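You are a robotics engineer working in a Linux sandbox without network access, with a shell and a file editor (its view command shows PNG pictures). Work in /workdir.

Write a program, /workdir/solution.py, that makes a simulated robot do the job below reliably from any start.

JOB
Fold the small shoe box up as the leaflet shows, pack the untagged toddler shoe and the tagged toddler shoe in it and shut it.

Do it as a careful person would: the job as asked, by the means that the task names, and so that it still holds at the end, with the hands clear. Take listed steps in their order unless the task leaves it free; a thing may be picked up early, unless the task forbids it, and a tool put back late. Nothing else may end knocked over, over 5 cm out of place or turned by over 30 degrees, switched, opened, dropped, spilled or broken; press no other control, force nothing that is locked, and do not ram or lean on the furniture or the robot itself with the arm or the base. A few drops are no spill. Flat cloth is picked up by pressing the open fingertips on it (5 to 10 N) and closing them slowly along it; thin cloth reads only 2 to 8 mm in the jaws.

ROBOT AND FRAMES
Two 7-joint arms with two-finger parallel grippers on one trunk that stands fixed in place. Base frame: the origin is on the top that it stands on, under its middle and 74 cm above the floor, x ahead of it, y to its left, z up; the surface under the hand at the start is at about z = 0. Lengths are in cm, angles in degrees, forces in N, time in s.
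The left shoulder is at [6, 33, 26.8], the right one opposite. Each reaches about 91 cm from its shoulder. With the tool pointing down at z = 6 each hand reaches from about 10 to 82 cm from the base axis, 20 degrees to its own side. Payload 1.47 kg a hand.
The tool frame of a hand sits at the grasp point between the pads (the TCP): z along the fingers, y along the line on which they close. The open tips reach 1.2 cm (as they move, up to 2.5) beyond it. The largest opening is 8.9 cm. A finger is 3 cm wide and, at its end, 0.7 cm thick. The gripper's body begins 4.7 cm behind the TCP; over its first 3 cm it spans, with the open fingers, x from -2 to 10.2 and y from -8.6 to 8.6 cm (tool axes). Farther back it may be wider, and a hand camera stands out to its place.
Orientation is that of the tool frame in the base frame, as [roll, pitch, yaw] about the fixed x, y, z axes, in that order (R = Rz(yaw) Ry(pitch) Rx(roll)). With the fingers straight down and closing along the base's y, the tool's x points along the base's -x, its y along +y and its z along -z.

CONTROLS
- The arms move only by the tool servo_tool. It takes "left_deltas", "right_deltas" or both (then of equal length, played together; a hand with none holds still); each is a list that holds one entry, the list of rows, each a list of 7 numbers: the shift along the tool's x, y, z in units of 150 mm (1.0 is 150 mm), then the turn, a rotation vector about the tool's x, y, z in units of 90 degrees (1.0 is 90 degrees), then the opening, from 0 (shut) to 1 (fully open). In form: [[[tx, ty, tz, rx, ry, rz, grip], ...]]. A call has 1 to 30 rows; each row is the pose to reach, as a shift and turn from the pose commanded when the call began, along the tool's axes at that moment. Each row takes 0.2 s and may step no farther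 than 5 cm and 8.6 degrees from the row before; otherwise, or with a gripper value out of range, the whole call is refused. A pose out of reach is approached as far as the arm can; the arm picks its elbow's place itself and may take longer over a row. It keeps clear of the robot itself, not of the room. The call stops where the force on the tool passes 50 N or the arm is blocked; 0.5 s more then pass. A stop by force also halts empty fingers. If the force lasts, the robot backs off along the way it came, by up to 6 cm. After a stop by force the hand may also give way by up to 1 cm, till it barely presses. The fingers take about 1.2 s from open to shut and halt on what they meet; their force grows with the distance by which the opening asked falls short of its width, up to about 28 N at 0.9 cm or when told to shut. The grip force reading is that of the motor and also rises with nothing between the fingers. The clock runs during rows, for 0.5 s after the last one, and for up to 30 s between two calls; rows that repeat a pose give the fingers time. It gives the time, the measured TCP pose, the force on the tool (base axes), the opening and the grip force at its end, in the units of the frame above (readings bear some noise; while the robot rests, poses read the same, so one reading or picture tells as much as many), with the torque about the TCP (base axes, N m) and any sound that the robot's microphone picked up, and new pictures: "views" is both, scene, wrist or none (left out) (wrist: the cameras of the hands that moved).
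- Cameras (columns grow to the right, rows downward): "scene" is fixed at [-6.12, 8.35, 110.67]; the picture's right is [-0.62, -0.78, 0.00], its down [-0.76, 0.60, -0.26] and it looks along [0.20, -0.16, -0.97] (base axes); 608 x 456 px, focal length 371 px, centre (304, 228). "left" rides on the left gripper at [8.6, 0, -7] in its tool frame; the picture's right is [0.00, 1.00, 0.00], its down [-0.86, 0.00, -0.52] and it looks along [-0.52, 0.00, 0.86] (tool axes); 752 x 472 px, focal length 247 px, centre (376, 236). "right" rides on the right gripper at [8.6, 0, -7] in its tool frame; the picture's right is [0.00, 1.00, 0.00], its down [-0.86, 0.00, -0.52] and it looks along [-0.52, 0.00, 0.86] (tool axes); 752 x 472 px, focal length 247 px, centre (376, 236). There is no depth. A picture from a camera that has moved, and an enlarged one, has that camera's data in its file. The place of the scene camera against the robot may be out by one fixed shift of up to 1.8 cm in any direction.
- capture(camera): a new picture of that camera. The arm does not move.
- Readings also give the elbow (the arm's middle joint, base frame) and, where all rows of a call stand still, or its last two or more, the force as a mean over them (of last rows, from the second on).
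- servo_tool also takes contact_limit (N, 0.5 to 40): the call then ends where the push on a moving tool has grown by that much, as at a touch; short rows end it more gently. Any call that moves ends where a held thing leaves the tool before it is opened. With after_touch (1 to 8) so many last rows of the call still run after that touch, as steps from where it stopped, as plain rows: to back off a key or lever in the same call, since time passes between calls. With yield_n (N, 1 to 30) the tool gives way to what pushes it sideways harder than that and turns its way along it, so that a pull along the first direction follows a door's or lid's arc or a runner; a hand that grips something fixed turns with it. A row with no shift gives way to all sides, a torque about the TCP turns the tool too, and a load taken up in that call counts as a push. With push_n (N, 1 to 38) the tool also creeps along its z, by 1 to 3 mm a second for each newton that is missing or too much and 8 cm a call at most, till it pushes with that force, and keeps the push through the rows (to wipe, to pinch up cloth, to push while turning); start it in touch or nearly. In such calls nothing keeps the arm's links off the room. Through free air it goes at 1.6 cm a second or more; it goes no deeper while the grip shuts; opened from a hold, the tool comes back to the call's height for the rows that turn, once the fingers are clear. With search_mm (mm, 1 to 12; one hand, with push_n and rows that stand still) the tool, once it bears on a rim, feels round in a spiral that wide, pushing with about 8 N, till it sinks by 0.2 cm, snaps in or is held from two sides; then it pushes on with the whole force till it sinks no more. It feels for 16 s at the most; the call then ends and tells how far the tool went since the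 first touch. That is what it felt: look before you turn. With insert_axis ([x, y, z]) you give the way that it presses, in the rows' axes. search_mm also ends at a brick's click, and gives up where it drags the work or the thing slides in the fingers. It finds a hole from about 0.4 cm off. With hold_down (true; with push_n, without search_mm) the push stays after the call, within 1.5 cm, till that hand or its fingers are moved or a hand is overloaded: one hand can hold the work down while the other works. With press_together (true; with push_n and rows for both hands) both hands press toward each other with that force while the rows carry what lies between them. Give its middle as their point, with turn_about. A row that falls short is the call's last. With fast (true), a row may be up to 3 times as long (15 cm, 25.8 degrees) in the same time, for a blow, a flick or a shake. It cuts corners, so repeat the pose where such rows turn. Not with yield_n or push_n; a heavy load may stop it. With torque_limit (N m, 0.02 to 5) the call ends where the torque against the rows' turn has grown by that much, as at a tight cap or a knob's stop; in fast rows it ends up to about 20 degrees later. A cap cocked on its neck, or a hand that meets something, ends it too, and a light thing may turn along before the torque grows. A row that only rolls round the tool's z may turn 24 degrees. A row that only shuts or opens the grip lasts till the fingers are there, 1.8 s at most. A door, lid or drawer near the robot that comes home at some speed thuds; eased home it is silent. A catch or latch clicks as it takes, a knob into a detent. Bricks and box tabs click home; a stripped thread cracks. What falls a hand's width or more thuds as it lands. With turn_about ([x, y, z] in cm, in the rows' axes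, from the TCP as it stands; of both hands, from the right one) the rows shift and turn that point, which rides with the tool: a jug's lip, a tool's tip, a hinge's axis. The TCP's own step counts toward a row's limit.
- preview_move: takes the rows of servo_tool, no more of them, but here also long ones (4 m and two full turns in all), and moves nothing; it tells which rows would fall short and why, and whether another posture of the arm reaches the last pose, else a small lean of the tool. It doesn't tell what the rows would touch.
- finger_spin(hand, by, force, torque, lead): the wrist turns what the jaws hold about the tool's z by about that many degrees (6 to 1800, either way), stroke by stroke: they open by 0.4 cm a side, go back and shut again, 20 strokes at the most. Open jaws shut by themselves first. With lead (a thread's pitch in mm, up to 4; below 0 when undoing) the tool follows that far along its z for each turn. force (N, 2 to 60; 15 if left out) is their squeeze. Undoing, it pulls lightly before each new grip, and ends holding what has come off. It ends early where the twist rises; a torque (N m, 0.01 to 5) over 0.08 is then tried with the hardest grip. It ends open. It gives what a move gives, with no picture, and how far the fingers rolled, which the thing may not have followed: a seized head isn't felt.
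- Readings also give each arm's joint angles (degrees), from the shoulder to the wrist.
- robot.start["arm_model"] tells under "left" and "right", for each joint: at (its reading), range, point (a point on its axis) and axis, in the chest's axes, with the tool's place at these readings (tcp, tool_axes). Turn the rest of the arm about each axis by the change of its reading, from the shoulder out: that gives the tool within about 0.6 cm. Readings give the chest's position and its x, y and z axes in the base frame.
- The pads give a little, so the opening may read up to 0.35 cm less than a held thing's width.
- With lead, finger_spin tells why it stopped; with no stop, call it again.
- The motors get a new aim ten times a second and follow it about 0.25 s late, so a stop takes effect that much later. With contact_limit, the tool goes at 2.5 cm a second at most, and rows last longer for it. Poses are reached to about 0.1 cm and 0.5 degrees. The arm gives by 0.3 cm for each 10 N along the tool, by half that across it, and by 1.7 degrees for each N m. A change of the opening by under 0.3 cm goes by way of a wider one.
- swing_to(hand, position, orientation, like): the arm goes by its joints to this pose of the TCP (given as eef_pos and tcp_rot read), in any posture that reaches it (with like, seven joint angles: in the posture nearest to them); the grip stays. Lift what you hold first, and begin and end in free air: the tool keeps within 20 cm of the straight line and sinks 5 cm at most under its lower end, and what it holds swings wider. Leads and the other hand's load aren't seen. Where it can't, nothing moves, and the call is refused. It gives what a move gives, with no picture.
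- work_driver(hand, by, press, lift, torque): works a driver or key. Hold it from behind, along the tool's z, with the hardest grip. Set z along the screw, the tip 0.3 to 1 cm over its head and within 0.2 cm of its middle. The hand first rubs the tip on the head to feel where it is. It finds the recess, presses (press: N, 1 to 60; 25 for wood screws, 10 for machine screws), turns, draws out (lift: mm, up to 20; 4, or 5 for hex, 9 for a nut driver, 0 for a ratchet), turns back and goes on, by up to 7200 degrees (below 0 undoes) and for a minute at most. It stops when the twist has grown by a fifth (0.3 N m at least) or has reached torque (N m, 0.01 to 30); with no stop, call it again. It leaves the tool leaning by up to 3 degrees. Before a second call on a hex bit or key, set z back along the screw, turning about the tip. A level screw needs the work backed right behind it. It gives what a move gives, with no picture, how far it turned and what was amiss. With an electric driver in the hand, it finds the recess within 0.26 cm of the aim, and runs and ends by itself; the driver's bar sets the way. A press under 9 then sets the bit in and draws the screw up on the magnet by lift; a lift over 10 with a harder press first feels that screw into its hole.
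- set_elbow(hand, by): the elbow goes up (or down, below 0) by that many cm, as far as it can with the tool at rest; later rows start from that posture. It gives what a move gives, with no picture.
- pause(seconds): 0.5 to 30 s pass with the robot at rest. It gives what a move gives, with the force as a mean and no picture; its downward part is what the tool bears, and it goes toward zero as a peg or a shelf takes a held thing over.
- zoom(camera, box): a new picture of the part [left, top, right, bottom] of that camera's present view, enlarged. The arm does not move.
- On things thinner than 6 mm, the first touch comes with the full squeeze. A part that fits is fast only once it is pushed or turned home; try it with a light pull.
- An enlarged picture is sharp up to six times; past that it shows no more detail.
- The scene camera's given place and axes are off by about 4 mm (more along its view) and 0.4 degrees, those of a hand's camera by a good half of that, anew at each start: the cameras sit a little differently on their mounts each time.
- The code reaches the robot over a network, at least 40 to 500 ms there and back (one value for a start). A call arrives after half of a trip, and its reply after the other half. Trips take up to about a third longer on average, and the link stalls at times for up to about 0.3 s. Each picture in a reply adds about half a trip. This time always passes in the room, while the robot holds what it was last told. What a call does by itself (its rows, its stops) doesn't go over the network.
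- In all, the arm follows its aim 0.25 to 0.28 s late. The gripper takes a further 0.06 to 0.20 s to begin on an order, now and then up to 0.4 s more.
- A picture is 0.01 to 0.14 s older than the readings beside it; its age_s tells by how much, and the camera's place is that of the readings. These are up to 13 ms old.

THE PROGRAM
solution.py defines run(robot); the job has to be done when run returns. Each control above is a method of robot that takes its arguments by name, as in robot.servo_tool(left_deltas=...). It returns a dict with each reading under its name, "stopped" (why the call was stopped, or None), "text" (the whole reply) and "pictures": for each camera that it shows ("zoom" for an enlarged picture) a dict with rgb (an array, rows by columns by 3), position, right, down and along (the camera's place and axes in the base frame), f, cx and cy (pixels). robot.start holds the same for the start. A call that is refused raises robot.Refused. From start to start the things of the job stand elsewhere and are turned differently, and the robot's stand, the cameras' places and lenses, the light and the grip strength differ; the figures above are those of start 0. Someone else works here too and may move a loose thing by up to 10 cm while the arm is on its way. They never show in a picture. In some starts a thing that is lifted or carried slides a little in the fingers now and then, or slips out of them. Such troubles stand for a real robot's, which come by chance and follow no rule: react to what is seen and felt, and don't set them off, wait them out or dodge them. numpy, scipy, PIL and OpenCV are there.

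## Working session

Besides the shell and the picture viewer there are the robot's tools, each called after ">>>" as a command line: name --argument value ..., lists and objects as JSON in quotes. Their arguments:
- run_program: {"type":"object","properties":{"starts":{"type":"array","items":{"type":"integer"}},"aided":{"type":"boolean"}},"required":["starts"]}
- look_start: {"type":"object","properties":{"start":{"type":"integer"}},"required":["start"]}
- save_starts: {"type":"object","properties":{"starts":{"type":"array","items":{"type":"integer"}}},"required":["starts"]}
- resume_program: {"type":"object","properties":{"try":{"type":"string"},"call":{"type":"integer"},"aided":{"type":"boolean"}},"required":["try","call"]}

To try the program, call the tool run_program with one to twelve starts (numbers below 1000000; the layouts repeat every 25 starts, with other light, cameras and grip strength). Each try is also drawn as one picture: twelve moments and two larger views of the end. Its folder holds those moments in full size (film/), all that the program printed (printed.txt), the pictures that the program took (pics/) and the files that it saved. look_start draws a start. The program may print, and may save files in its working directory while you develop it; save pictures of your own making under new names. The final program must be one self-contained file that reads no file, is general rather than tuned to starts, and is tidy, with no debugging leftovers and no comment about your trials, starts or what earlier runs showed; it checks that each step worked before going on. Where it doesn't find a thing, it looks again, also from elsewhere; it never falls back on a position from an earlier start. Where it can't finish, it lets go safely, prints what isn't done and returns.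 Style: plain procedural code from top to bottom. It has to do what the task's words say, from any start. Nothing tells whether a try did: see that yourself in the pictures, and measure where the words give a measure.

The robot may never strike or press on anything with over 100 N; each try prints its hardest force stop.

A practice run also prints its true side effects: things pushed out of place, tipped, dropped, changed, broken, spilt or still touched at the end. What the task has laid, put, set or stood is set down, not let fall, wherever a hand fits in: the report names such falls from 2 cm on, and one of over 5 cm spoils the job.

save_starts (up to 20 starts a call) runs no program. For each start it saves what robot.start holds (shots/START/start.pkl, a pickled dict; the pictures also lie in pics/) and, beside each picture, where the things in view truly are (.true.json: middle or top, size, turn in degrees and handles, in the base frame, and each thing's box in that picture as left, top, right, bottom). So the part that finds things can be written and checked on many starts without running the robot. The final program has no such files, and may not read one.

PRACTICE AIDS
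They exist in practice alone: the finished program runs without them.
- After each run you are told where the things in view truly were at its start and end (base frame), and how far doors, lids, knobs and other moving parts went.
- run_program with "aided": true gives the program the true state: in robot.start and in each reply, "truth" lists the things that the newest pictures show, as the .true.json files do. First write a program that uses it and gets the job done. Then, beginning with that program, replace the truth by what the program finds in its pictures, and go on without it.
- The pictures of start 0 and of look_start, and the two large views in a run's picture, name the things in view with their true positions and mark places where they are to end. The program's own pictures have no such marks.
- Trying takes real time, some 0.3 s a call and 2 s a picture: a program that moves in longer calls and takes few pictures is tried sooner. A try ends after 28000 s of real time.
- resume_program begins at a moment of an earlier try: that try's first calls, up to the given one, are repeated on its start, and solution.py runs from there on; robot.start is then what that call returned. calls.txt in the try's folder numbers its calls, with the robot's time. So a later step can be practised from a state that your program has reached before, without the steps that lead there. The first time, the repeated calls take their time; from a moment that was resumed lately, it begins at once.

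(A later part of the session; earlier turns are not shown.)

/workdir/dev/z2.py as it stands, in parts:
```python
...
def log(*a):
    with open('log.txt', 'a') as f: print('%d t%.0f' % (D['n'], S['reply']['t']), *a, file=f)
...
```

```bash
cd /workdir && cat src/5_main.py
```

```text
# ---------------------------------------------------------------- making room

NEAREST = 12                # the box is not taken nearer to the table's edge than this x


def legs(start, ends, n=12):
    """Straight ways from one place to others."""
    d = np.c_[ends[:, :2] - start[:2], wrap(ends[:, 2] - start[2])]
    return start + d[:, None] * np.linspace(0, 1, n)[:, None]


def towing(q, path, flat):
    """The poses of the hand along ways of the thing that it moves. A flat blank lags behind the finger's turn."""
    P, R = placed(path.reshape(-1, 3), q[0][None], q[1][None])
    R = rot(Z, (path - path[..., :1, :])[..., 2].ravel() * .5 * flat) @ R[:, 0]
    return P.reshape(path.shape), R.reshape(*path.shape, 3)


def drag_room(options, pts, start, ends):
    """Margin of moving a thing with these points from start to each of the ends, and the way of the hand for it."""
    path = legs(start, ends)
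    room = A(*[card_room(leg, pts) for leg in path])
    limit = (room - 1.3 - min(room[0, 0] - 2, 0) * np.maximum(1 - np.arange(12) / 4, 0)).min(1, initial=1.5)
    best, how = np.full(len(ends), -99.), np.empty(len(ends), object)
    for q, keys in options:
        for h in HANDS:
            for swivel in (0, -30, 30):
                first = path_room(h, *placed(start[None], A(keys[0][0], q[0]), A(keys[0][1], q[1])), keys[0][2], swivel)[0]
                k = np.flatnonzero(np.minimum(limit, first) > np.maximum(best + .3, -2))
                if not len(k):
                    continue
                P, R = towing(q, path[k], not keys[0][2])
                m = np.minimum(np.minimum(limit[k], first), path_room(h, P, R, keys[0][2], swivel)[0])
                if not keys[0][2]:      # it turns only while it slides
                    m = np.minimum(m, 2 + (1.6 * norm(P[:, -1] - P[:, 0])[:, 0] - np.abs(path[k, -1, 2] - start[2])) / 8)
                up = m > best[k] + .3
                best[k[up]], how[k[up]] = m[up], dict(work=(h, q, keys, swivel))
    return best, how


def drag(way, end):
    """Move the box by a pinched wall or, while it is flat, under a pressing finger."""
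    path = legs(S['place'], end[None])[0]
    park(other(way[0]), way_balls(way, path[::3]))
    if way[2][0][2]:
        h, q = pinch(way)
        go(h, *[world(raised(q, .25), place) for place in path], v=1.5, w=4, hold=1, contact_limit=8)
        grip(h, min(.35, way[2][1][2]))
        S['place'] = end
    else:
        h, q = approach(way)
        go(h, world(raised(q, .3)), v=2, hold=1, sync=True)
        go(h, (None,), hold=5, push_n=7)
        q = raised(q, S[h][0][2] - q[0][2]) if abs(S[h][0][2] - q[0][2]) < 1 else q
        go(h, *zip(*towing(q, path, True)), v=1, w=3, push_n=7)
        S['place'] = path[0] + (path[-1] - path[0]) * .7
    lift(h, 9)
    look()


def free_places(pts, n):
    """Up to n places at which the card has room, some of them near its present one."""
    places = np.r_[S['place'] + RANDOM.normal(0, (5, 5, 25), (600, 3)), RANDOM.uniform((NEAREST, -25, -180), (52, 50, 180), (24000, 3))]
    room = np.concatenate([card_room(part, pts[::2]) for part in np.split(places, 20)])
    return places[(room > 0) & (places[:, 0] > NEAREST)][:n]


def good_places(step):
    """The places with the most room for a step, and their margins."""
    places, m = S['place'][None], judge(step, S['place'][None])[0]
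    for k in range(18):
        more = places[np.argsort(-m)[:60], None] + RANDOM.normal(0, (1.5, 1.5, 6), (min(len(m), 60), 4, 3))
        more = more[more[..., 0] > NEAREST] if k % 3 else free_places(step[0], 1500)
        places, m = np.r_[places, more], np.r_[m, judge(step, more)[0]]
        if k % 3 == 2 and (m > .9).sum() > 25 - 1.5 * k:
            break
    k = np.argsort(-np.minimum(m, 2) + RANDOM.uniform(0, .8, len(m)))[:250]
    k = k[m[k] >= min(0, m.max() - .4)]
    return places[k], np.minimum(m[k], 2)


def effort(start, ends):
    return norm(np.diff(legs(start, ends, 2), axis=1)[:, 0] * (1, 1, .3))[:, 0]


def route(steps, handles):
    """The stops of a way on which the box gets to where the first of the steps can be done, and as many
    after it as may be; and the margin that is to be had on it."""
    goals, m = good_places(steps[0])
    later, going, pts = 0, m, card_points(S['fold'])
    for step in steps[1:]:
        going = np.clip(judge(step, goals)[0], 0, np.maximum(going, 0))
        later = later + going / 4
    free = free_places(pts, 900)
    free = free[np.argsort(-np.minimum(card_room(free, pts), 3) - RANDOM.uniform(0, 1, len(free)))[:300]]
    stops, n = np.r_[goals, free, S['place'][None]], len(goals)
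    room, paths, novel, k = np.r_[np.full(len(stops) - 1, -99.), 3], [[]] * len(stops), 30, -1
    ahead = np.min([effort(goal, stops) for goal in goals[np.argsort(-m)[:20]]], 0)
    for attempt in range(30):
        ends = np.flatnonzero(room[:None if attempt else n] < min(room[k], .5) - .2)
        via = np.minimum(drag_room(handles, pts, stops[k], stops[ends])[0], room[k])
        for j, margin in zip(ends, via):
            if margin > room[j] + .2:
                room[j], paths[j] = margin, paths[k] + [stops[j]]
        worth = np.minimum(m, room[:n] + .5)
        if worth.max() > min(.7, m.max() - .3):
            break
        if attempt:
            novel = np.minimum(novel, effort(stops[k], stops))
            k = np.argmax(15 * np.minimum(room, .5) + novel - ahead / 3 - 99 * (novel < 2))
    k = np.argmax(worth + later * (room[:n] > 0) - effort(S['place'], goals) / (30 if handles is FLAT_HANDLES else 90))
    return worth[k], paths[k]


def box_handles():
    """The grips by which the box can be moved as it is now."""
    fold = S['fold']
    if any(map(in_box, S['shoes'])):
        return RIM_HANDLES
    if fold.get('front', 0) < 55:
        return FLAT_HANDLES
    return FRONT_HANDLES + [way for s in (1, -1) if fold.get(('wing', s), 0) > 78 and fold.get('back', 0) < 10 for way in wing_handles(s)]


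def arrange(steps):
    """The ways of the two hands for the first of the steps, after moving the box if there is no room."""
    set_room()
    handles = box_handles()
    for routes in range(8, -1, -1):
        m, how = judge(steps[0], S['place'][None])
        if m[0] > .4 or not routes:
            break
        margin, stops = route(steps, handles)
        if margin < m[0] + .5 and m[0] > -1.5:
            break
        for stop in stops:
            room, way = drag_room(handles, card_points(S['fold']), S['place'], stop[None])
            if room[0] < -1.5:
                break
            drag(way[0]['work'], stop)
    if m[0] < -1.5:
        raise Again('no room to work on the box')
    for way in filter(None, how[0].values()):
        park(other(way[0]), way_balls(way))
    return how[0]


# ---------------------------------------------------------------- the shoes

def take(way, shoe):
    h, q, keys, swivel = way
    place = shoe['place']
    park(other(h), way_balls(way, place[None]))
    shoe['barred'] = [*shoe.get('barred', ()), q[1][:, 2]]      # unless the arm gets there, the next try leans otherwise
    transfer(h, world(keys[0], place), swivel)
    go(h, world(keys[0], place), hold=1, sync=True)
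    shoe['barred'] = []
    look_at_shoe(shoe, [snap(h)])
    set_room(shoe)
    if norm(S[h][0] - world(keys[0], shoe['place'])[0]) > 2.5 or abs(wrap(shoe['place'][2] - place[2])) > 20:
        raise Again('the shoe has been moved')
    go(h, world(keys[0], shoe['place']), world((*raised(q, 5)[:2], None), shoe['place']), v=2)
    go(h, world(keys[1], shoe['place']), v=1, hold=1, contact_limit=10)
    grip(h, .42, 0)
    grip(h, 0, 3)
    if not 2.2 < width(h) < 5.6:
        raise Again('the jaws missed the shoe')
    S['load'] = h


def set_down(h, *path, gap=2.5):
    """Lower a shoe along a path until it stands, let it go and draw back."""
    if not go(h, *path, v=.6, hold=1, contact_limit=7, feel=True) and width(h) > 1.5:
        short = S[h][0][2] - path[-1][0][2]
        if short > 2.4:
            raise Again('something lies under the shoe')
        if norm(S[h][0] - path[-1][0] - short * Z) > .5:
            go(h, raised(S[h], .5), raised(path[-1], short + .5), raised(path[-1], short + .1), v=.6, hold=1)
    if width(h) < 1.5:
        raise Again('the shoe slipped')
    S['load'] = None
    grip(h, (width(h) + gap) / OPEN, 3)
    go(h, (S[h][0] - 4 * S[h][1][:, 2],), v=1)


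def work_centre(step):
    """Where the box will have to lie for a step, once the shoes are out of the way."""
    shoes, S['shoes'] = S['shoes'], []
    set_room()
    centre = np.median(good_places(step)[0][:, :2], 0)
    S['shoes'] = shoes
    set_room()
    return centre


def better_spot(shoe):
    """A place where a shoe is out of the way and can be taken with the hand upright, and the way of the
    hand that takes it there; None if it had better stay."""
    pts = shoe_points(np.zeros(3), shoe['roll']) + 1.5 * Z
    spots = RANDOM.uniform((5, -70, -180), (58, 75, 180), (4000, 3))
    flat = placed(S['place'][None], card_points(S['fold']))[0, :, :2]
    i = np.int32(spots[:, :2] - CORNER[:2])
    keep = (distances(S['table'])[i[:, 0], i[:, 1]] < -7) & (card_room(spots, pts) > 3) & (norm(spots[:, None, :2] - flat).min((1, 2)) > 9)
    spots = np.r_[shoe['place'][None], spots[keep]]
    handy = np.max([m for h in HANDS for m, _, _ in ways(h, spots, shoe_grips(shoe))], 0)
    worth = 5 * np.minimum(handy, 1) + np.minimum(norm(spots[:, :2] - S['centre'])[:, 0], 36) / 3 * (not S['fold'].get('front'))
    k = np.argsort(-worth + norm(spots[:, :2] - spots[0, :2])[:, 0] / 30)[:300]
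    grips = shoe_grips(shoe, (0, 18, -18, 33, -33, 45, -45), (0, 15, -15, 25, -25, 34, -34, 45, -45))
    grips = [g for g in grips if all(g[0][1][:, 2] @ axis < cos(12) for axis in shoe.get('barred', ()))]
    room, how = drag_room(grips, pts, spots[0], spots[k])
    score = worth[k] + 8 * np.minimum(room - .5, 0) - effort(spots[0], spots[k]) / 50
    best = np.argmax(score)
    if score[best] > worth[0] + .7 and room[best] > -1:
        return spots[k[best]], how[best]['work']


def move_aside(shoe):
    """Carry a shoe, just above the table, to a better spot. True if it needs none."""
    set_room(shoe)
    end, way = better_spot(shoe) or (None, None)
    if way:
        h, q = way[0], (*way[1][:2], 0)
        park(other(h), way_balls(way, legs(shoe['place'], end[None], 4)[0]))
        take(way, shoe)
        go(h, *[world(raised(q, 1.5), place) for place in legs(shoe['place'], end[None])[0]], v=2, w=6)
        set_down(h, world(raised(q, -.1), end))
        shoe['place'] = end
        go(h, world((*way[2][0][:2], None), end), v=2, hold=1, sync=True)
        look_at_shoe(shoe, [snap(h)])
    set_room()
    return not way


def picks(shoe):
    """For each hand the ways in which it can take a shoe upright, the roomiest first."""
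    set_room(shoe)
    found = sorted(((m[0], way) for h in HANDS for m, _, way in ways(h, shoe['place'][None], shoe_grips(shoe))), key=lambda f: -f[0])
    set_room()
    return {h: [way for m, way in found if way[0] == h and m > max(min(.5, found[0][0] - .3), -1.5)] for h in HANDS}


def packing_step(shoe, rear):
    return card_points(S['fold']), {h: packing_options(found[0][1], rear) if found else [] for h, found in picks(shoe).items()}, []


def wrist_roll(way, place):
    return reach(way[0], *world(way[2][0], place), way[3])[1]


def pack(shoe):
    """Set a shoe into the free half of the box. True once it lies there."""
    lanes = [s['lane'] for s in S['shoes'] if 'lane' in s]
    if in_box(shoe):
        _, v, yaw = from_box(shoe)
        if abs(sin(yaw)) < .3 and (abs(v - lanes[0]) > 3.8 if lanes else abs(v) > 1.8):
            shoe['lane'] = v
            return True
    elif not move_aside(shoe):
        return False
    rear = not lanes or lanes[0] < 0
    later = [packing_step(s, False) for s in S['shoes'] if s is not shoe and 'lane' not in s]
    how = arrange([packing_step(shoe, rear), *later, closing_step()])['work']
    h, best = how[0], (-np.inf, None, None)
    for pick in picks(shoe)[h]:
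        for m, _, way in ways(h, S['place'][None], packing_options(pick[1], rear)):
            best = max(best, (min(m[0], 1.5) - abs(wrist_roll(pick, shoe['place']) - wrist_roll(way, S['place'])) / 4, pick, way), key=lambda b: b[0])
    _, pick, way = best
    if not pick:
        raise Again('the shoe is out of reach')
    (heel, lane, path), source = way[1], world((*pick[2][0][:2], 0), shoe['place'])
    park(other(h), np.r_[way_balls(pick, shoe['place'][None]), way_balls(way)])
    take(pick, shoe)
    stand = S[h]
    try:
        lift(h, 12)
        transfer(h, world(path[0]), way[3])
        go(h, world(path[0]), hold=1, sync=True)
        f = fit([snap(h)], S['place'], S['fold'])
        if f['wrong'] > max(25, .6 * f['right']) or norm((f['place'] - S['place']) * (1, 1, .2)) > 1.5:
            raise Again('the box has been moved')
        go(h, world(path[1]), v=1.5)
        set_down(h, *map(world, path[2:]), gap=.7)
    except Again:
        if width(h) > 1.5:
            lift(h, max(18 - S[h][0][2], 0))
            transfer(h, source, pick[3])
            go(h, raised(stand, 3), v=2)
            set_down(h, stand)
        raise
    go(h, world((*path[1][:2], None)), world((*path[0][:2], None)), v=2, hold=1, sync=True)
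    views = [snap(h)]
    look(views=views)
    shoe['place'] = lane_place(lane) + (90 - 90 * heel) * Z
    if inside(views[0], shoe_points(shoe['place']), views[0]['blue']) < 3:
        raise Again('the shoe does not show in the box')
    shoe['lane'] = lane
    return True


# ---------------------------------------------------------------- the job

def folding_stages():
    """The creases in their order: name, the least angle that will do, the angles to be expected afterward,
    the room that the step needs (card, working hand, holding hand), and the move with its arguments."""
    F = {'front': 84}
    stages = [('front', 68, F, (card_points(F, {'front': 150}), edge_options((-3, -5.7), (0, -1), 6.3), press_options((0, 1), (-3, 16, 15))),
               fold_over, ((0, -1), 6.3, 154))]
    for s in (1, -1):
        stages.append((('front ear', s), 70, {('front ear', s): 90}, (card_points(F), ear_options(s), front_holds(s, 5)), sweep_ear, (s,)))
    for s in (1, -1):
        holds = press_options((-s, 0), (-13 * s, 4, 0), (-5 * s, 8.3, 22), (-13 * s, 4, 15))
        stages.append((('back ear', s), 72, {('back ear', s): 92}, (card_points(F), edge_options((7.8 * s, 8.3), (s, 0), 5.4), holds),
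                       fold_over, ((s, 0), 5.4, 160, 3.8)))
    for s in (-1, 1):
        up = {('inner', s): 87}
        stages.append((('inner', s), 62, up, (card_points(F, F | up), edge_options((14.7 * s, -2.3), (s, 0), 6.65), front_holds(s)),
                       fold_over, ((s, 0), 6.65, 160)))
        F = F | up
    G = F | {'tuck': 70, ('wing', 1): 90, ('wing', -1): 90}
    holds = press_options((0, -1), (0, 13.6, 25), (0, 13.6, 32))
    stages.append(('tuck', 50, {'tuck': 73}, (card_points(F, G), edge_options((0, 23.27), (0, 1), 6.1), holds), fold_over, ((0, 1), 6.1, 130)))
    holds = press_options((-1, 0), (-11, 18.5, 0), (-11, 18.5, 15)) + press_options((0, -1), (-11, 18.5, 33))
    for s, holds in ((1, holds), (-1, wing_handles(1))):
        stages.append((('wing', s), 78, {('wing', s): 95}, (card_points(F, G), edge_options((7.25 * s, 17.9), (s, 0), 5.7), holds),
                       fold_over, ((s, 0), 5.7, 164, 3.8)))
    for s in (1, -1):
        half = {('outer', s): 40, ('inner', s): 43}
        shut = {('outer', s): 90, ('top', s): 90, ('inner', s): 90, 'back': 88, 'lid': -12}
        stages.append((('outer', s), 22, half, (card_points(G), flap_options(s), front_holds(s)), raise_flap, (s,)))
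        if s > 0:
            swept = [G | half | {'back': back} for back in (0, 15, 45, 90)]
            step = card_points(*swept), first_roll_options(s), prop_options(-s)
        else:
            step = card_points(G | half), roll_options(s), side_handles(-s)
        stages.append((('outer', s), 78, shut, step, roll_wall, (s,)))
        G = G | shut
    return stages


def make_fold(stages, goal):
    """Make a crease, after mending those that have sprung open or been pressed flat. True if it holds."""
    for k, (name, least, expected, _, move, arguments) in enumerate(stages[:goal + 1]):
        mend = name[0] in ('front ear', 'inner', 'outer') and S['fold'].get(('outer', name[1]), 0) < 22
        unlocked = k == goal and move is roll_wall and S['clicks'] < 2
        if unlocked or S['fold'].get(name, 0) < (least if k == goal else (least - 8) * mend):
            how = arrange([stage[3] for stage in stages[k:k + 3]])
            S['expected'] = expected
            move(how, *arguments)
            look(S.pop('expected'))
            if S['fold'][name] < least:
                return False
    if move is roll_wall:
        if S['clicks'] < 2:
            return False
        if S['fold']['back'] < 60:
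            raise Stuck('the side wall has missed the back ear')
        S['clicks'] = 0
        S['locked'] |= {(part, name[1]): 90 for part in ('outer', 'top', 'inner', 'front ear', 'back ear')}
        S['fold'] |= S['locked']
    return True


def closing_step():
    return card_points(S['fold']), lid_options(), guide_options()


def close():
    """Turn the wings in and shut the lid. True if it stays shut."""
    for s in (1, -1):
        if S['fold']['wing', s] < 93:
            push_wing(arrange([(card_points(S['fold']), wing_options(s), []), closing_step()]), s)
            S['fold']['wing', s] = 95
            look()
    how = arrange([closing_step()])
    S['expected'] = {'lid': 92, 'tuck': 90}
    shut_lid(how)
    look(S.pop('expected'))
    if S['fold']['back'] + S['fold']['lid'] > 170 and S['fold']['tuck'] > 75:
        return True
    S['fold'].update({('wing', s): 90 for s in (1, -1)})
    return False


def persist(what, action, *arguments):
    """Repeat an action until it has worked, with a fresh look at everything after each mishap."""
    S['doing'] = what
    for _ in range(6):
        try:
            if S.pop('mishap', None):
                if S['load']:
                    arguments[0]['place'] = A(*measured(S['load'])[0][:2], 0)
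                let_go()
                ears = {k: a for k, a in S['fold'].items() if k[0] == 'front ear' and k not in S['locked']}
                look(ears | S.pop('expected', {}))
                if action in (move_aside, pack):
                    look_at_shoe(*arguments, [])
            if action(*arguments):
                return
        except Again as mishap:
            S['mishap'] = str(mishap)
    raise Stuck(S.get('mishap', 'it did not hold'))


def run(robot):
    S.update(robot=robot, reply=robot.start, model=robot.start['arm_model'], clicks=0, load=None, holder=None, place=np.zeros(3), fold={}, locked={}, shoes=[],
             mounts=np.zeros(12), doing='looking over the table')
    S['mounts known'] = np.diag([25.] * 12)
    for h in HANDS:
        S[h] = *measured(h), min(1., width(h) / OPEN)
    try:
        survey()
        stages = folding_stages()
        S['centre'] = work_centre(stages[1][3])
        for shoe in S['shoes']:
            persist('moving a shoe aside', move_aside, shoe)
        for k, stage in enumerate(stages):
            persist('folding the crease %s' % (stage[0],), make_fold, stages, k)
        for shoe, name in zip(S['shoes'], ('untagged', 'tagged')):
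            persist('packing the %s shoe' % name, pack, shoe)
        persist('shutting the lid', close)
    except (Stuck, Again) as reason:
        let_go()
        print('Not done: the job stopped while %s (%s).' % (S['doing'], reason))
```

```bash
cd /workdir && cat > an10.py <<'EOF'
# an10.py PREFIX... : raise_back contact state, in the TRUE box frame
import json,sys,glob,numpy as np
from scipy.spatial.transform import Rotation as Rot
for pre in sys.argv[1:]:
  for d in sorted(glob.glob('/workdir/runs/%s_*'%pre)):
    L=[json.loads(l) for l in open(d+'/log.jsonl')]
    L=[l for l in L if l['name']=='servo_tool']
    def T(l):
        o={}
        for t in l['r'].get('truth') or []:
            if t['name']=='small shoe box': o['box']=(np.array(t['centre']),t['yaw'])
            for k,n in (('back','back wall'),('be','left back ear'),('w','left lid wing'),('lid','lid')):
                if t['name']=='small shoe box '+n: o[k]=t['now']
        return o
    for i,l in enumerate(L[1:-1],1):
        a,b=T(L[i-1]),T(l)
        if a.get('back',99)<5 and b.get('back',0)>8 and 'box' in a:
            h=[k[:-7] for k in l['kw'] if 'delt' in k][0]
            r=L[i-1]['r']; c,y=a['box']; B=Rot.from_euler('z',y,degrees=True).as_matrix()
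            R=Rot.from_euler('xyz',r[h+'_tcp_rot'],degrees=True).as_matrix()
            p=(r[h+'_eef_pos']+R[:,2]*2.436-c*(1,1,0))@B
            z=R[:,2]@B; x=R[:,0]@B
            print(d[-11:],l['n'],h[0],'p(%.2f,%.2f,%.2f)'%tuple(p),'z(%.2f,%.2f) xv%.2f'%(z[0],z[1],x[1]),'F',np.round(np.array(r[h+'_wrist_force'])@B,1),'be %.0f>%.0f'%(T(L[i-2]).get('be',0),a.get('be',0)),'then back %.0f be %.0f'%(b['back'],b.get('be',0)),'w%.0f'%a.get('w',0), 'F',np.round(np.array(l['r'][h+'_wrist_force'])@B,0))
            break
EOF
python3 an10.py 061 062 063
```

```text
061_start26 461 r p(-8.17,12.50,1.81) z(0.37,0.00) xv0.01 F [-0.3  1.7  0.7] be 93>94 then back 85 be 104 w97 F [-0. -0.  6.]
061_start27 549 r p(-7.91,12.52,1.84) z(0.38,-0.01) xv0.01 F [-1.   2.3  0.5] be 92>96 then back 83 be 108 w96 F [-1. -0.  7.]
061_start28 526 r p(-8.21,12.43,1.83) z(0.38,-0.00) xv0.01 F [-1.3  2.8 -0.1] be 93>95 then back 81 be 106 w96 F [0. 1. 7.]
061_start29 512 r p(-8.09,12.52,1.90) z(0.38,-0.01) xv0.01 F [ 0.1  2.1 -0.4] be 91>92 then back 81 be 104 w96 F [-0.  1.  6.]
061_start30 582 r p(-8.05,12.48,1.92) z(0.39,-0.00) xv0.02 F [-0.5  3.   0. ] be 93>96 then back 82 be 106 w95 F [-1.  1.  7.]
061_start34 471 r p(-8.18,12.47,1.94) z(0.37,0.11) xv0.04 F [-0.6  3.   1.4] be 92>95 then back 85 be 107 w95 F [ 0. -1.  5.]
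061_start35 473 l p(-8.02,12.45,1.98) z(0.38,0.00) xv0.01 F [-0.3  2.7  0.9] be 93>93 then back 76 be 103 w96 F [ 1.  0. 16.]
061_start36 490 r p(-8.12,12.34,1.91) z(0.38,-0.01) xv0.00 F [-1.1  3.5  0.4] be 93>95 then back 82 be 105 w95 F [-0.  1.  6.]
061_start37 554 r p(-8.35,12.39,1.77) z(0.37,0.00) xv0.00 F [-0.1  2.5  0.8] be 93>94 then back 83 be 109 w96 F [ 1. -0.  7.]
062_start50 499 r p(-8.35,12.41,1.95) z(0.38,0.01) xv-0.00 F [ 0.   1.1 -0.2] be 93>94 then back 83 be 102 w96 F [ 0. -0.  7.]
062_start51 458 r p(-8.25,12.40,1.77) z(0.38,0.01) xv0.00 F [-0.3  1.8  1.3] be 94>96 then back 84 be 107 w95 F [-1.  1.  6.]
062_start52 531 r p(-7.94,12.32,1.94) z(0.38,0.00) xv-0.00 F [0.1 2.7 0.6] be 92>96 then back 80 be 107 w96 F [-0.  0.  4.]
062_start55 589 r p(-7.95,12.43,1.87) z(0.38,-0.00) xv0.01 F [-0.4  1.9  0.1] be 93>94 then back 83 be 105 w96 F [0. 1. 7.]
062_start56 533 r p(-7.88,12.50,1.97) z(0.38,-0.01) xv0.02 F [-1.   2.8  0.5] be 92>94 then back 80 be 104 w96 F [-0.  0.  4.]
062_start58 490 r p(-8.15,12.47,1.78) z(0.38,-0.00) xv0.01 F [-0.9  2.8 -0.4] be 94>95 then back 85 be 104 w96 F [ 1. -0.  9.]
062_start60 439 l p(-8.03,12.43,1.93) z(0.38,0.00) xv0.02 F [-0.7  2.5  1.1] be 95>97 then back 78 be 108 w96 F [ 0.  0. 11.]
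062_start61 510 r p(-8.22,12.34,1.93) z(0.38,-0.00) xv-0.00 F [-0.1  3.   0. ] be 92>96 then back 82 be 104 w96 F [1. 0. 5.]
062_start62 448 r p(-7.93,12.46,1.85) z(0.38,-0.01) xv0.01 F [-0.8  2.6  0.8] be 95>96 then back 85 be 105 w96 F [ 0. -1. 10.]
063_start13 479 r p(-7.89,12.44,1.97) z(0.38,-0.00) xv0.01 F [-1.1  1.6  0.4] be 93>94 then back 80 be 108 w95 F [ 0. -0. 11.]
063_start14 526 r p(-7.77,12.95,1.99) z(0.37,0.00) xv0.02 F [-1.8  6.2  3. ] be 91>96 then back 79 be 104 w112 F [1. 1. 8.]
063_start15 457 r p(-8.03,12.47,1.92) z(0.38,-0.00) xv0.01 F [-0.8  2.3  0.7] be 91>93 then back 83 be 104 w97 F [-0.  1.  8.]
063_start16 479 r p(-8.04,12.45,1.99) z(0.38,0.11) xv0.05 F [-1.2  2.2  0.5] be 93>95 then back 19 be 93 w95 F [ 0.  0. -1.]
063_start17 615 r p(-7.94,12.53,2.06) z(0.38,0.11) xv0.06 F [-0.   1.5  1.2] be 92>95 then back 84 be 105 w95 F [-0.  0.  7.]
063_start18 502 r p(-8.16,12.33,1.96) z(0.38,0.01) xv-0.00 F [0.1 1.6 1.3] be 91>92 then back 82 be 102 w97 F [-0.  0.  7.]
063_start20 621 r p(-7.81,12.44,2.01) z(0.37,0.11) xv0.05 F [1.  2.3 0.5] be 92>100 then back 19 be 93 w96 F [ 0. -1. -0.]
063_start21 548 r p(-8.16,12.37,1.94) z(0.38,0.00) xv0.00 F [-0.3  3.7  0.6] be 92>93 then back 82 be 102 w96 F [0. 0. 3.]
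063_start22 586 r p(-8.08,12.32,1.98) z(0.38,0.00) xv-0.01 F [-1.2  1.7  1.7] be 93>95 then back 16 be 94 w94 F [ 0.  0. -0.]
```

```bash
cd /workdir && python3 an5.py 062 | cut -c1-170; python3 an5.py 063 | cut -c1-170; sed -n 1,75p src/2_plan.py | cut -c1-190
```

```text
50 514 + l [6.8 1.8 2.4] [0. 0. 0.] back=91 lid=-3? tuck=60? w+=124 t+=16 i+=141 [520]
50 604 - r [-6.9  1.4  3.3] [ 2. -5. 13.] back=90? lid=-0? tuck=60? w-=108 t-=12 i-=136 []
50 636 - r [-6.9  1.3  3.2] [ 0. -6. 13.] back=84? lid=4? tuck=60? w-=108 t-=41 i-=110 []
50 669 - r [-6.9  1.2  3.1] [-1. -5. 12.] back=84? lid=8? tuck=60? w-=109 t-=41 i-=109 []
50 698 - r [-7.   1.1  2.9] [ 1. -5. 13.] back=84? lid=7? tuck=60? w-=114 t-=41 i-=111 []
50 730 - r [-6.8  1.4  3. ] [-1. -7. 13.] back=83? lid=9? tuck=60? w-=112 t-=41 i-=108 []
50 763 - r [-6.9  1.2  2.9] [-0. -6. 13.] back=83? lid=11? tuck=60? w-=117 t-=40 i-=111 []
51 473 + l [6.8 1.7 2.3] [-1. -1. -0.] back=91 lid=-3? tuck=61? w+=121 t+=15 i+=141 [478]
51 554 - r [-6.8  1.5  3.3] [ 2. -6. 13.] back=89? lid=-0? tuck=62? w-=108 t-=8 i-=140 []
52 547 + l [6.8 1.8 2.4] [-1.  1. -1.] back=90 lid=-3? tuck=53? w+=117 t+=16 i+=141 [551]
52 635 - r [-6.8  1.3  3.2] [ 1. -6. 11.] back=90? lid=-0? tuck=46? w-=111 t-=9 i-=139 []
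52 670 - r [-7.   1.8  2.3] [-0. -0. -0.] back=84 lid=-1? tuck=46? w-=108 t-=74 i-=106 [676]
55 604 + l [6.9 2.  2.2] [-1. -0.  1.] back=91 lid=-2 tuck=61? w+=124 t+=14 i+=142 [609]
55 678 - r [-6.7  1.4  3.2] [-1. -5. 12.] back=91? lid=-1? tuck=61? w-=111 t-=8 i-=139 [684]
56 550 + l [6.9 1.8 2.6] [ 1.  3. 12.] back=91 lid=-6? tuck=59? w+=136 t+=39 i+=132 []
58 505 + l [7.  1.7 2.3] [-1.  0.  1.] back=91 lid=-4? tuck=61? w+=120 t+=103 i+=56 [507]
58 579 - r [-6.8  1.4  3.2] [-0. -8. 14.] back=91? lid=-1? tuck=61? w-=109 t-=16 i-=131 []
58 610 - r [-6.9  1.1  3.1] [ 1. -7. 15.] back=84? lid=-1? tuck=62? w-=112 t-=41 i-=110 [615]
60 453 + r [7.  1.7 2.2] [-1. -0.  1.] back=91 lid=-3? tuck=60? w+=117 t+=18 i+=140 [458]
60 558 - l [-6.8  1.8  2.6] [ 0.  0. -1.] back=87 lid=-1? tuck=63? w-=115 t-=-1 i-=38? []
60 735 - l [-6.7  1.9  4. ] [-1. -0.  2.] back=84 lid=-1? tuck=61? w-=100 t-=1? i-=90 []
60 766 - l [-6.9  2.4  3.1] [  1. -10.  18.] back=84 lid=-0? tuck=62? w-=110 t-=2? i-=90 []
60 808 - l [-7.1  1.7  2.3] [-0. -0. -0.] back=84 lid=-1? tuck=62? w-=128? t-=1 i-=90 []
61 527 + l [6.9 1.9 2.2] [-1. -0.  1.] back=91 lid=-3? tuck=61? w+=122 t+=16 i+=140 [532]
61 602 - r [-6.5  1.4  3.2] [ 1. -5. 11.] back=91? lid=-1? tuck=63? w-=110 t-=8 i-=139 []
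61 631 - r [-6.7  1.2  3.1] [ 2. -5. 12.] back=84? lid=-0? tuck=63? w-=111 t-=38 i-=113 []
61 665 - r [-6.8  1.3  3.1] [ 2. -4.  9.] back=84? lid=-1? tuck=63? w-=108 t-=55 i-=96 []
61 696 - r [-6.8  1.5  3.2] [ 1. -5.  8.] back=84? lid=-1? tuck=63? w-=109 t-=74 i-=105 []
61 728 - r [-7.1  1.9  2.3] [-1. -0.  0.] back=84 lid=-1? tuck=63? w-=111 t-=75 i-=104 [735]
62 463 + l [6.8 1.8 2.3] [-1.  1.  1.] back=91 lid=-4? tuck=60? w+=120 t+=14 i+=141 [468]
62 541 - r [-6.9  1.3  3.1] [-1. -7. 14.] back=89? lid=-0? tuck=60? w-=108 t-=11 i-=137 [547]
13 496 + l [7.3 1.6 2.7] [1. 0. 0.] back=92? lid=-10? tuck=61? w+=101 t+=9 i+=141 []
14 544 + l [7.  1.9 2.3] [0. 1. 1.] back=91? lid=-8? tuck=61? w+=99 t+=12 i+=141 []
14 602 + l [7.3 2.8 2.3] [-1.  1. -0.] back=88 lid=-10? tuck=61? w+=109 t+=42 i+=116 [606]
14 686 - r [-6.9  2.   2.1] [1. 1. 1.] back=84 lid=-6? tuck=61? w-=96? t-=17 i-=138 []
14 721 - r [-6.9  1.7  2.1] [1. 1. 0.] back=84 lid=-8? tuck=61? w-=90? t-=75 i-=104 [726]
18 574 + l [7.3 3.2 2.2] [-1. -1.  0.] back=91 lid=-11 tuck=59? w+=113 t+=15 i+=141 [579]
18 640 - r [-6.8  1.9  2.3] [0. 0. 1.] back=87 lid=-9? tuck=60? w-=111 t-=12 i-=142 [647]


# ---------------------------------------------------------------- the blank
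# Box frame: u across the base, v toward the lid, z up. A place is (x, y, yaw) of that frame.

def mirrored(*half):
    return A(*half, *[(-u, v) for u, v in half[::-1]])


# name: (parent, point on the crease, outward direction, outline when flat)
PANELS = {
    'base': (None, (0, 0), (1, 0), mirrored((8.05, -5.7), (8.05, 5.7))),
    'front': ('base', (0, -5.7), (0, -1), mirrored((0, -11), (.75, -11.3), (1.1, -12.1), (7.85, -12.1), (7.85, -5.7))[:-1]),
    'back': ('base', (0, 5.7), (0, 1), mirrored((7.85, 5.7), (7.85, 12.17))),
    'lid': ('back', (0, 12.17), (0, 1), mirrored((7.25, 12.17), (7.25, 23.27))),
    'tuck': ('lid', (0, 23.27), (0, 1), mirrored((6.85, 23.27), (6.85, 27.4), (6.1, 28.6), (4.9, 29.15))),
}
for s in (1, -1):
    EAR = A((7.8, 5.8), (13.15, 5.8), (13.15, 10.35), (10.7, 11.75), (7.8, 12))
    PANELS['front ear', s] = 'front', (7.8 * s, 0), (s, 0), EAR * (s, -1)
    PANELS['back ear', s] = 'back', (7.8 * s, 0), (s, 0), EAR * (s, 1)
    PANELS['wing', s] = 'lid', (7.25 * s, 0), (s, 0), A((7.25, 12.2), (9.15, 12.85), (11, 14.4), (12.85, 17), (12.85, 20.85), (7.25, 22.85)) * (s, 1)
    for name, parent, u0, u1, v in (('outer', 'base', 8.05, 14.45, 5.82), ('top', ('outer', s), 14.45, 14.92, 5.6), ('inner', ('top', s), 14.92, 21.3, 5.35)):
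        PANELS[name, s] = parent, (u0 * s, 0), (s, 0), A((u0, -v), (u1, -v), (u1, v), (u0, v)) * (s, 1)


def panels(fold):
    """The corners of each panel in the box frame, with the creases at the angles in fold."""
    moved, out = {None: (np.eye(3), .09 * Z)}, {}
    for name, (parent, point, way, outline) in PANELS.items():
        R, t = moved[parent]
        Q, point = rot(A(way[1], -way[0], 0), fold.get(name, 0)), A(*point, 0)
        R, t = moved[name] = R @ Q, t + R @ (point - Q @ point)
        out[name] = outline @ R[:, :2].T + t
    return out


def card_points(*folds):
    pts = []
    for fold in folds:
        for corners in panels(fold).values():
            for a, b in zip(corners, np.roll(corners, 1, 0)):
                pts += [*np.linspace(a, b, int(np.linalg.norm(a - b) / 3) + 2), (a + b) / 4 + corners.mean(0) / 2]
    pts = A(*pts)
    return pts[np.unique(np.round(pts / 1.5), axis=0, return_index=True)[1]]


def placed(places, p, R=None):
    """Box-frame points p (and axes R) at each of the places."""
    B = rot(Z, places[:, 2])
    P = places[:, None] * (1, 1, 0) + p @ np.swapaxes(B, 1, 2)
    return P if R is None else (P, B[:, None] @ R)


def world(q, place=None):
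    place = S['place'] if place is None else place
    B = rot(Z, place[2])
    return place * (1, 1, 0) + B @ q[0], B @ q[1], q[2]


def pose(point, R, g=0, on=None):
    """The pose that puts a point of the tool (the middle between the tips by default) at this point."""
    return A(*point) - R @ (tip(g) * Z if on is None else on), R, g


def raised(q, dz=9):
    return q[0] + dz * Z, q[1], q[2]


# ---------------------------------------------------------------- room for the arms

SHOULDER = {'left': A(6, 33, 26.8), 'right': A(6, -33, 26.8)}
# Spheres (x, y, z, radius in the tool frame) round the fingers, gripper, camera and wrist
BALLS = A((0, 0, .5, 1.8), (0, 0, .5, 1.8), (0, 0, .5, 1.8), (0, 3.2, -3.6, 2), (0, -3.2, -3.6, 2), (.4, 2.3, -7.5, 3.3), (.4, -2.3, -7.5, 3.3),
          (0, 1.3, -12.5, 4), (0, -1.3, -12.5, 4), (-4.3, 0, -10.2, 2.3), (9.2, 0, -8.3, 2.4), (5.8, 0, -11, 1.3),
```

```bash
cd /workdir && python3 lt.py 063_start13 482 531 lr back lid tuck w+ be- o+ t+ i+ box | cut -c1-200 | head -38; grep -n "AGAIN\|stop\|heard" runs/063_start13/log.txt | cut -c1-200
```

```text
482 t1017 r3 l(4.2,-5.8,3.2) F(-1,-1,-0) w0.2 r(-7.5,3.3,5.9) F(-2,-3,14) w0.0 back=91 lid=-4 tuck=? w+=? be-=110 o+=39 t+=? i+=? box=0.2,-0.1,0.1,1  
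483 t1020 l3 l(4.2,-5.8,3.3) F(-0,-0,-0) w3.1 r(-7.5,3.3,5.9) F(-1,-3,14) w0.0 back=91 lid=-4 tuck=? w+=? be-=110 o+=39 t+=? i+=? box=0.2,-0.1,0.1,1  
484 t1021 l4 l(4.1,-5.7,11.0) F(0,-0,0) w3.1 r(-7.5,3.3,5.9) F(-0,-4,14) w0.0 back=91 lid=-4 tuck=74 w+=89 be-=110 o+=? t+=? i+=? box=0.2,-0.1,0.1,1  
485 t1025 l15 l(4.1,3.9,10.9) F(-0,-1,-0) w3.1 r(-7.5,3.4,5.9) F(-0,-1,13) w0.0 back=90 lid=-20 tuck=42 w+=89 be-=105 o+=? t+=? i+=46 box=0.9,1.1,0.1,9  
486 t1027 l6 l(4.1,-6.0,10.9) F(0,1,-0) w3.1 r(-7.5,3.3,5.8) F(1,-2,11) w0.0 back=92 lid=-9 tuck=61 w+=89 be-=104 o+=? t+=? i+=? box=0.9,1.1,0.1,9  
487 t1029 l1 l(4.0,-6.0,12.2) F(0,0,0) w8.8 r(-7.5,3.3,5.8) F(0,-2,11) w0.0 back=92 lid=-9 tuck=61 w+=89 be-=104 o+=? t+=? i+=? box=0.9,1.1,0.1,9  
488 t1031 sw l(-0.8,-6.8,26.4) F(-0,0,-1) w8.8 r(-7.5,3.3,5.8) F(1,-3,11) w0.0 back=92 lid=-8 tuck=61 w+=89 be-=104 o+=? t+=? i+=? box=0.9,1.1,0.1,9  
489 t1034 sw l(18.6,-1.7,24.9) F(0,0,-1) w8.8 r(-7.5,3.3,5.8) F(-1,-2,11) w0.0 back=92 lid=-8 tuck=61 w+=89 be-=104 o+=? t+=? i+=? box=0.9,1.1,0.1,9  
490 t1035 sw l(23.5,1.9,13.8) F(0,1,-0) w8.8 r(-7.5,3.3,5.8) F(-1,-2,11) w0.0 back=92 lid=-8 tuck=61 w+=? be-=104 o+=? t+=-0 i+=46 box=0.9,1.1,0.1,9  
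491 t1036 l2 l(23.2,1.8,13.7) F(0,-0,0) w8.8 r(-7.5,3.3,5.8) F(-0,-2,12) w0.0 back=92 lid=-8 tuck=61 w+=? be-=104 o+=? t+=-0 i+=46 box=0.9,1.1,0.1,9  
493 t1039 l6 l(23.5,1.8,5.8) F(0,-0,-0) w8.8 r(-7.5,3.3,5.8) F(-0,-3,12) w0.0 back=92 lid=-8 tuck=? w+=? be-=104 o+=39 t+=-0 i+=46 box=0.9,1.1,0.1,9  
494 t1045 l23 l(12.0,1.8,6.4) F(0,-1,1) w8.8 r(-7.5,3.3,5.8) F(0,-2,11) w0.0 back=92 lid=-11 tuck=? w+=? be-=105 o+=88 t+=3 i+=69 box=0.9,1.1,0.1,8  
495 t1049 l16 l(7.4,1.6,6.6) F(7,-0,4) w3.9 r(-7.6,3.4,5.8) F(-1,-0,12) w0.0 back=? lid=-10 tuck=? w+=170 be-=106 o+=90 t+=4 i+=90 box=0.7,1.0,0.1,8  
496 t1052 l11 l(7.3,1.6,2.7) F(1,0,0) w3.0 r(-7.6,3.4,5.8) F(-0,0,2) w0.0 back=? lid=? tuck=? w+=101 be-=114 o+=90 t+=9 i+=141 box=0.5,0.9,0.1,7 11 (left hand): the held thing left 
497 t1054 r4 l(7.3,1.6,2.7) F(-0,-0,0) w3.1 r(-7.4,3.4,5.8) F(-1,-0,9) w0.0 back=? lid=? tuck=? w+=101 be-=117 o+=90 t+=8 i+=142 box=0.5,0.9,0.1,7  
498 t1055 r3 l(7.3,1.6,2.7) F(1,0,-0) w3.1 r(-7.4,3.5,5.7) F(-1,-1,13) w0.0 back=? lid=? tuck=? w+=101 be-=119 o+=90 t+=8 i+=142 box=0.5,0.9,0.1,7  
499 t1057 l2 l(7.4,1.6,2.5) F(5,-0,4) w3.1 r(-7.4,3.5,5.7) F(-2,-1,13) w0.0 back=? lid=? tuck=? w+=101 be-=119 o+=90 t+=9 i+=142 box=0.5,0.9,0.1,7  
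500 t1060 l9 l(8.0,1.7,2.2) F(-1,-1,5) w0.6 r(-7.6,3.4,5.1) F(0,-0,0) w0.0 back=? lid=? tuck=? w+=101 be-=114 o+=90 t+=54 i+=125 box=0.2,1.7,0.1,1  
501 t1062 l8 l(8.0,1.7,1.4) F(0,1,8) w0.6 r(-7.6,3.4,5.1) F(0,-0,1) w0.0 back=? lid=? tuck=? w+=? be-=108 o+=90 t+=55 i+=125 box=0.2,1.9,0.1,-0  
502 t1064 l4 l(8.0,1.6,1.3) F(-0,3,13) w0.6 r(-7.6,3.4,5.1) F(-0,0,0) w0.0 back=? lid=? tuck=? w+=? be-=108 o+=90 t+=56 i+=124 box=0.2,1.9,0.1,-0  
503 t1066 l5 l(8.0,1.5,1.3) F(-0,5,19) w0.6 r(-7.6,3.4,5.1) F(-0,-0,1) w0.0 back=? lid=? tuck=? w+=? be-=108 o+=90 t+=57 i+=123 box=0.2,1.9,0.1,-0  
504 t1067 l4 l(8.0,1.4,1.2) F(-1,7,26) w0.6 r(-7.6,3.4,5.1) F(-0,-0,1) w0.0 back=? lid=? tuck=? w+=? be-=108 o+=90 t+=59 i+=121 box=0.2,1.9,0.1,-0  
505 t1069 l5 l(8.1,1.3,1.1) F(-1,7,30) w0.7 r(-7.6,3.4,5.1) F(0,-0,1) w0.0 back=? lid=? tuck=? w+=? be-=108 o+=90 t+=62 i+=118 box=0.2,1.8,0.1,-1  
506 t1072 l11 l(8.0,1.8,2.1) F(-0,0,-0) w2.2 r(-7.6,3.4,5.1) F(-0,0,-0) w0.0 back=? lid=? tuck=? w+=? be-=99 o+=90 t+=46 i+=117 box=1.0,2.4,0.3,-0  
507 t1074 l5 l(8.0,-1.7,9.4) F(0,-0,-1) w2.2 r(-7.6,3.4,5.1) F(-0,-0,-1) w0.0 back=? lid=? tuck=? w+=? be-=94 o+=90 t+=43 i+=115 box=1.7,-1.4,4.5,-4  
508 t1075 r2 l(8.0,-1.6,9.4) F(-0,-1,-0) w2.2 r(-7.6,3.5,8.1) F(0,-0,0) w0.0 back=? lid=? tuck=? w+=? be-=94 o+=90 t+=43 i+=115 box=1.7,-1.4,4.5,-4  
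509 t1077 r3 l(8.0,-1.7,9.4) F(-1,-0,0) w2.2 r(-7.7,3.5,15.1) F(1,0,-1) w0.0 back=81 lid=? tuck=? w+=101 be-=94 o+=90 t+=43 i+=115 box=1.7,-1.4,4.5,-4  
512 t1081 sw l(31.0,13.9,35.5) F(0,1,-0) w2.3 r(-7.7,3.5,15.1) F(0,0,-1) w0.0 back=80 lid=-7 tuck=? w+=100 be-=93 o+=90 t+=41 i+=112 box=32.5,6.5,30.6,75  
513 t1083 r1 l(31.0,13.9,35.5) F(0,0,-0) w2.3 r(-8.2,3.5,16.2) F(-0,0,0) w8.8 back=80 lid=-7 tuck=? w+=100 be-=93 o+=90 t+=41 i+=112 box=32.5,6.5,30.6,75  
514 t1086 sw l(31.0,13.9,35.5) F(-0,-1,-1) w2.3 r(-6.6,-7.5,31.5) F(-0,-0,-1) w8.8 back=80 lid=-7 tuck=? w+=100 be-=93 o+=90 t+=41 i+=112 box=32.5,6.5,30.6,75  
515 t1089 sw l(31.0,13.9,35.5) F(-0,0,-0) w2.3 r(-5.1,-5.0,35.8) F(0,0,0) w8.8 back=80 lid=-7 tuck=? w+=100 be-=93 o+=90 t+=41 i+=112 box=32.5,6.5,30.6,75  
516 t1092 sw l(31.0,13.9,35.5) F(-0,0,-0) w2.3 r(-1.7,1.7,30.8) F(-0,0,-1) w8.8 back=80 lid=-7 tuck=62 w+=100 be-=93 o+=90 t+=41 i+=112 box=32.5,6.5,30.6,75  
518 t1096 sw l(31.0,13.9,35.5) F(-0,0,-0) w2.3 r(-1.6,1.7,31.8) F(-0,0,0) w8.8 back=80 lid=-7 tuck=62 w+=100 be-=93 o+=90 t+=41 i+=112 box=32.5,6.5,30.6,75  
519 t1098 sw l(31.0,13.9,35.5) F(-1,0,0) w2.3 r(-1.6,1.6,32.7) F(-1,0,-0) w8.8 back=80 lid=-7 tuck=62 w+=100 be-=93 o+=90 t+=41 i+=112 box=32.5,6.5,30.6,75  
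520 t1100 sw l(31.0,13.9,35.5) F(0,0,-1) w2.3 r(-1.6,1.6,33.8) F(1,-0,2) w8.8 back=80 lid=-7 tuck=62 w+=100 be-=93 o+=90 t+=41 i+=112 box=32.5,6.5,30.6,75  
522 t1103 sw l(31.0,13.9,35.5) F(0,-0,-0) w2.3 r(-1.6,1.7,34.7) F(-0,-0,-1) w8.8 back=80 lid=-7 tuck=62 w+=100 be-=? o+=90 t+=41 i+=112 box=32.5,6.5,30.6,75  
523 t1104 sw l(31.0,13.9,35.5) F(1,1,-1) w2.3 r(-1.6,1.6,35.8) F(0,-0,0) w8.8 back=80 lid=-7 tuck=62 w+=100 be-=? o+=90 t+=41 i+=112 box=32.5,6.5,30.6,75  
524 t1106 sw l(31.0,13.9,35.5) F(-0,-0,-0) w2.3 r(-1.6,1.7,36.8) F(1,1,0) w8.8 back=80 lid=-7 tuck=62 w+=100 be-=? o+=90 t+=41 i+=112 box=32.5,6.5,30.6,75  
5:28 t53   stop servo_tool ['left_'] stopped in row 4 (left hand): the force on the tool changed by as much as was asked; the commanded pose now li
85:434 t919   stop servo_tool ['left_'] stopped in row 3 (left hand): the force on the tool changed by as much as was asked; the commanded pose now li
86:434 t919 AGAIN the left hand was held up: stopped in row 3 (left hand): the force on the tool changed by as much as was asked; the commanded pose now lies on the row make_fold>arrange>arrange>drag>
97:496 t1052   stop servo_tool ['left_'] stopped in row 11 (left hand): the held thing left the tool; the commanded pose is now the measured one
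```

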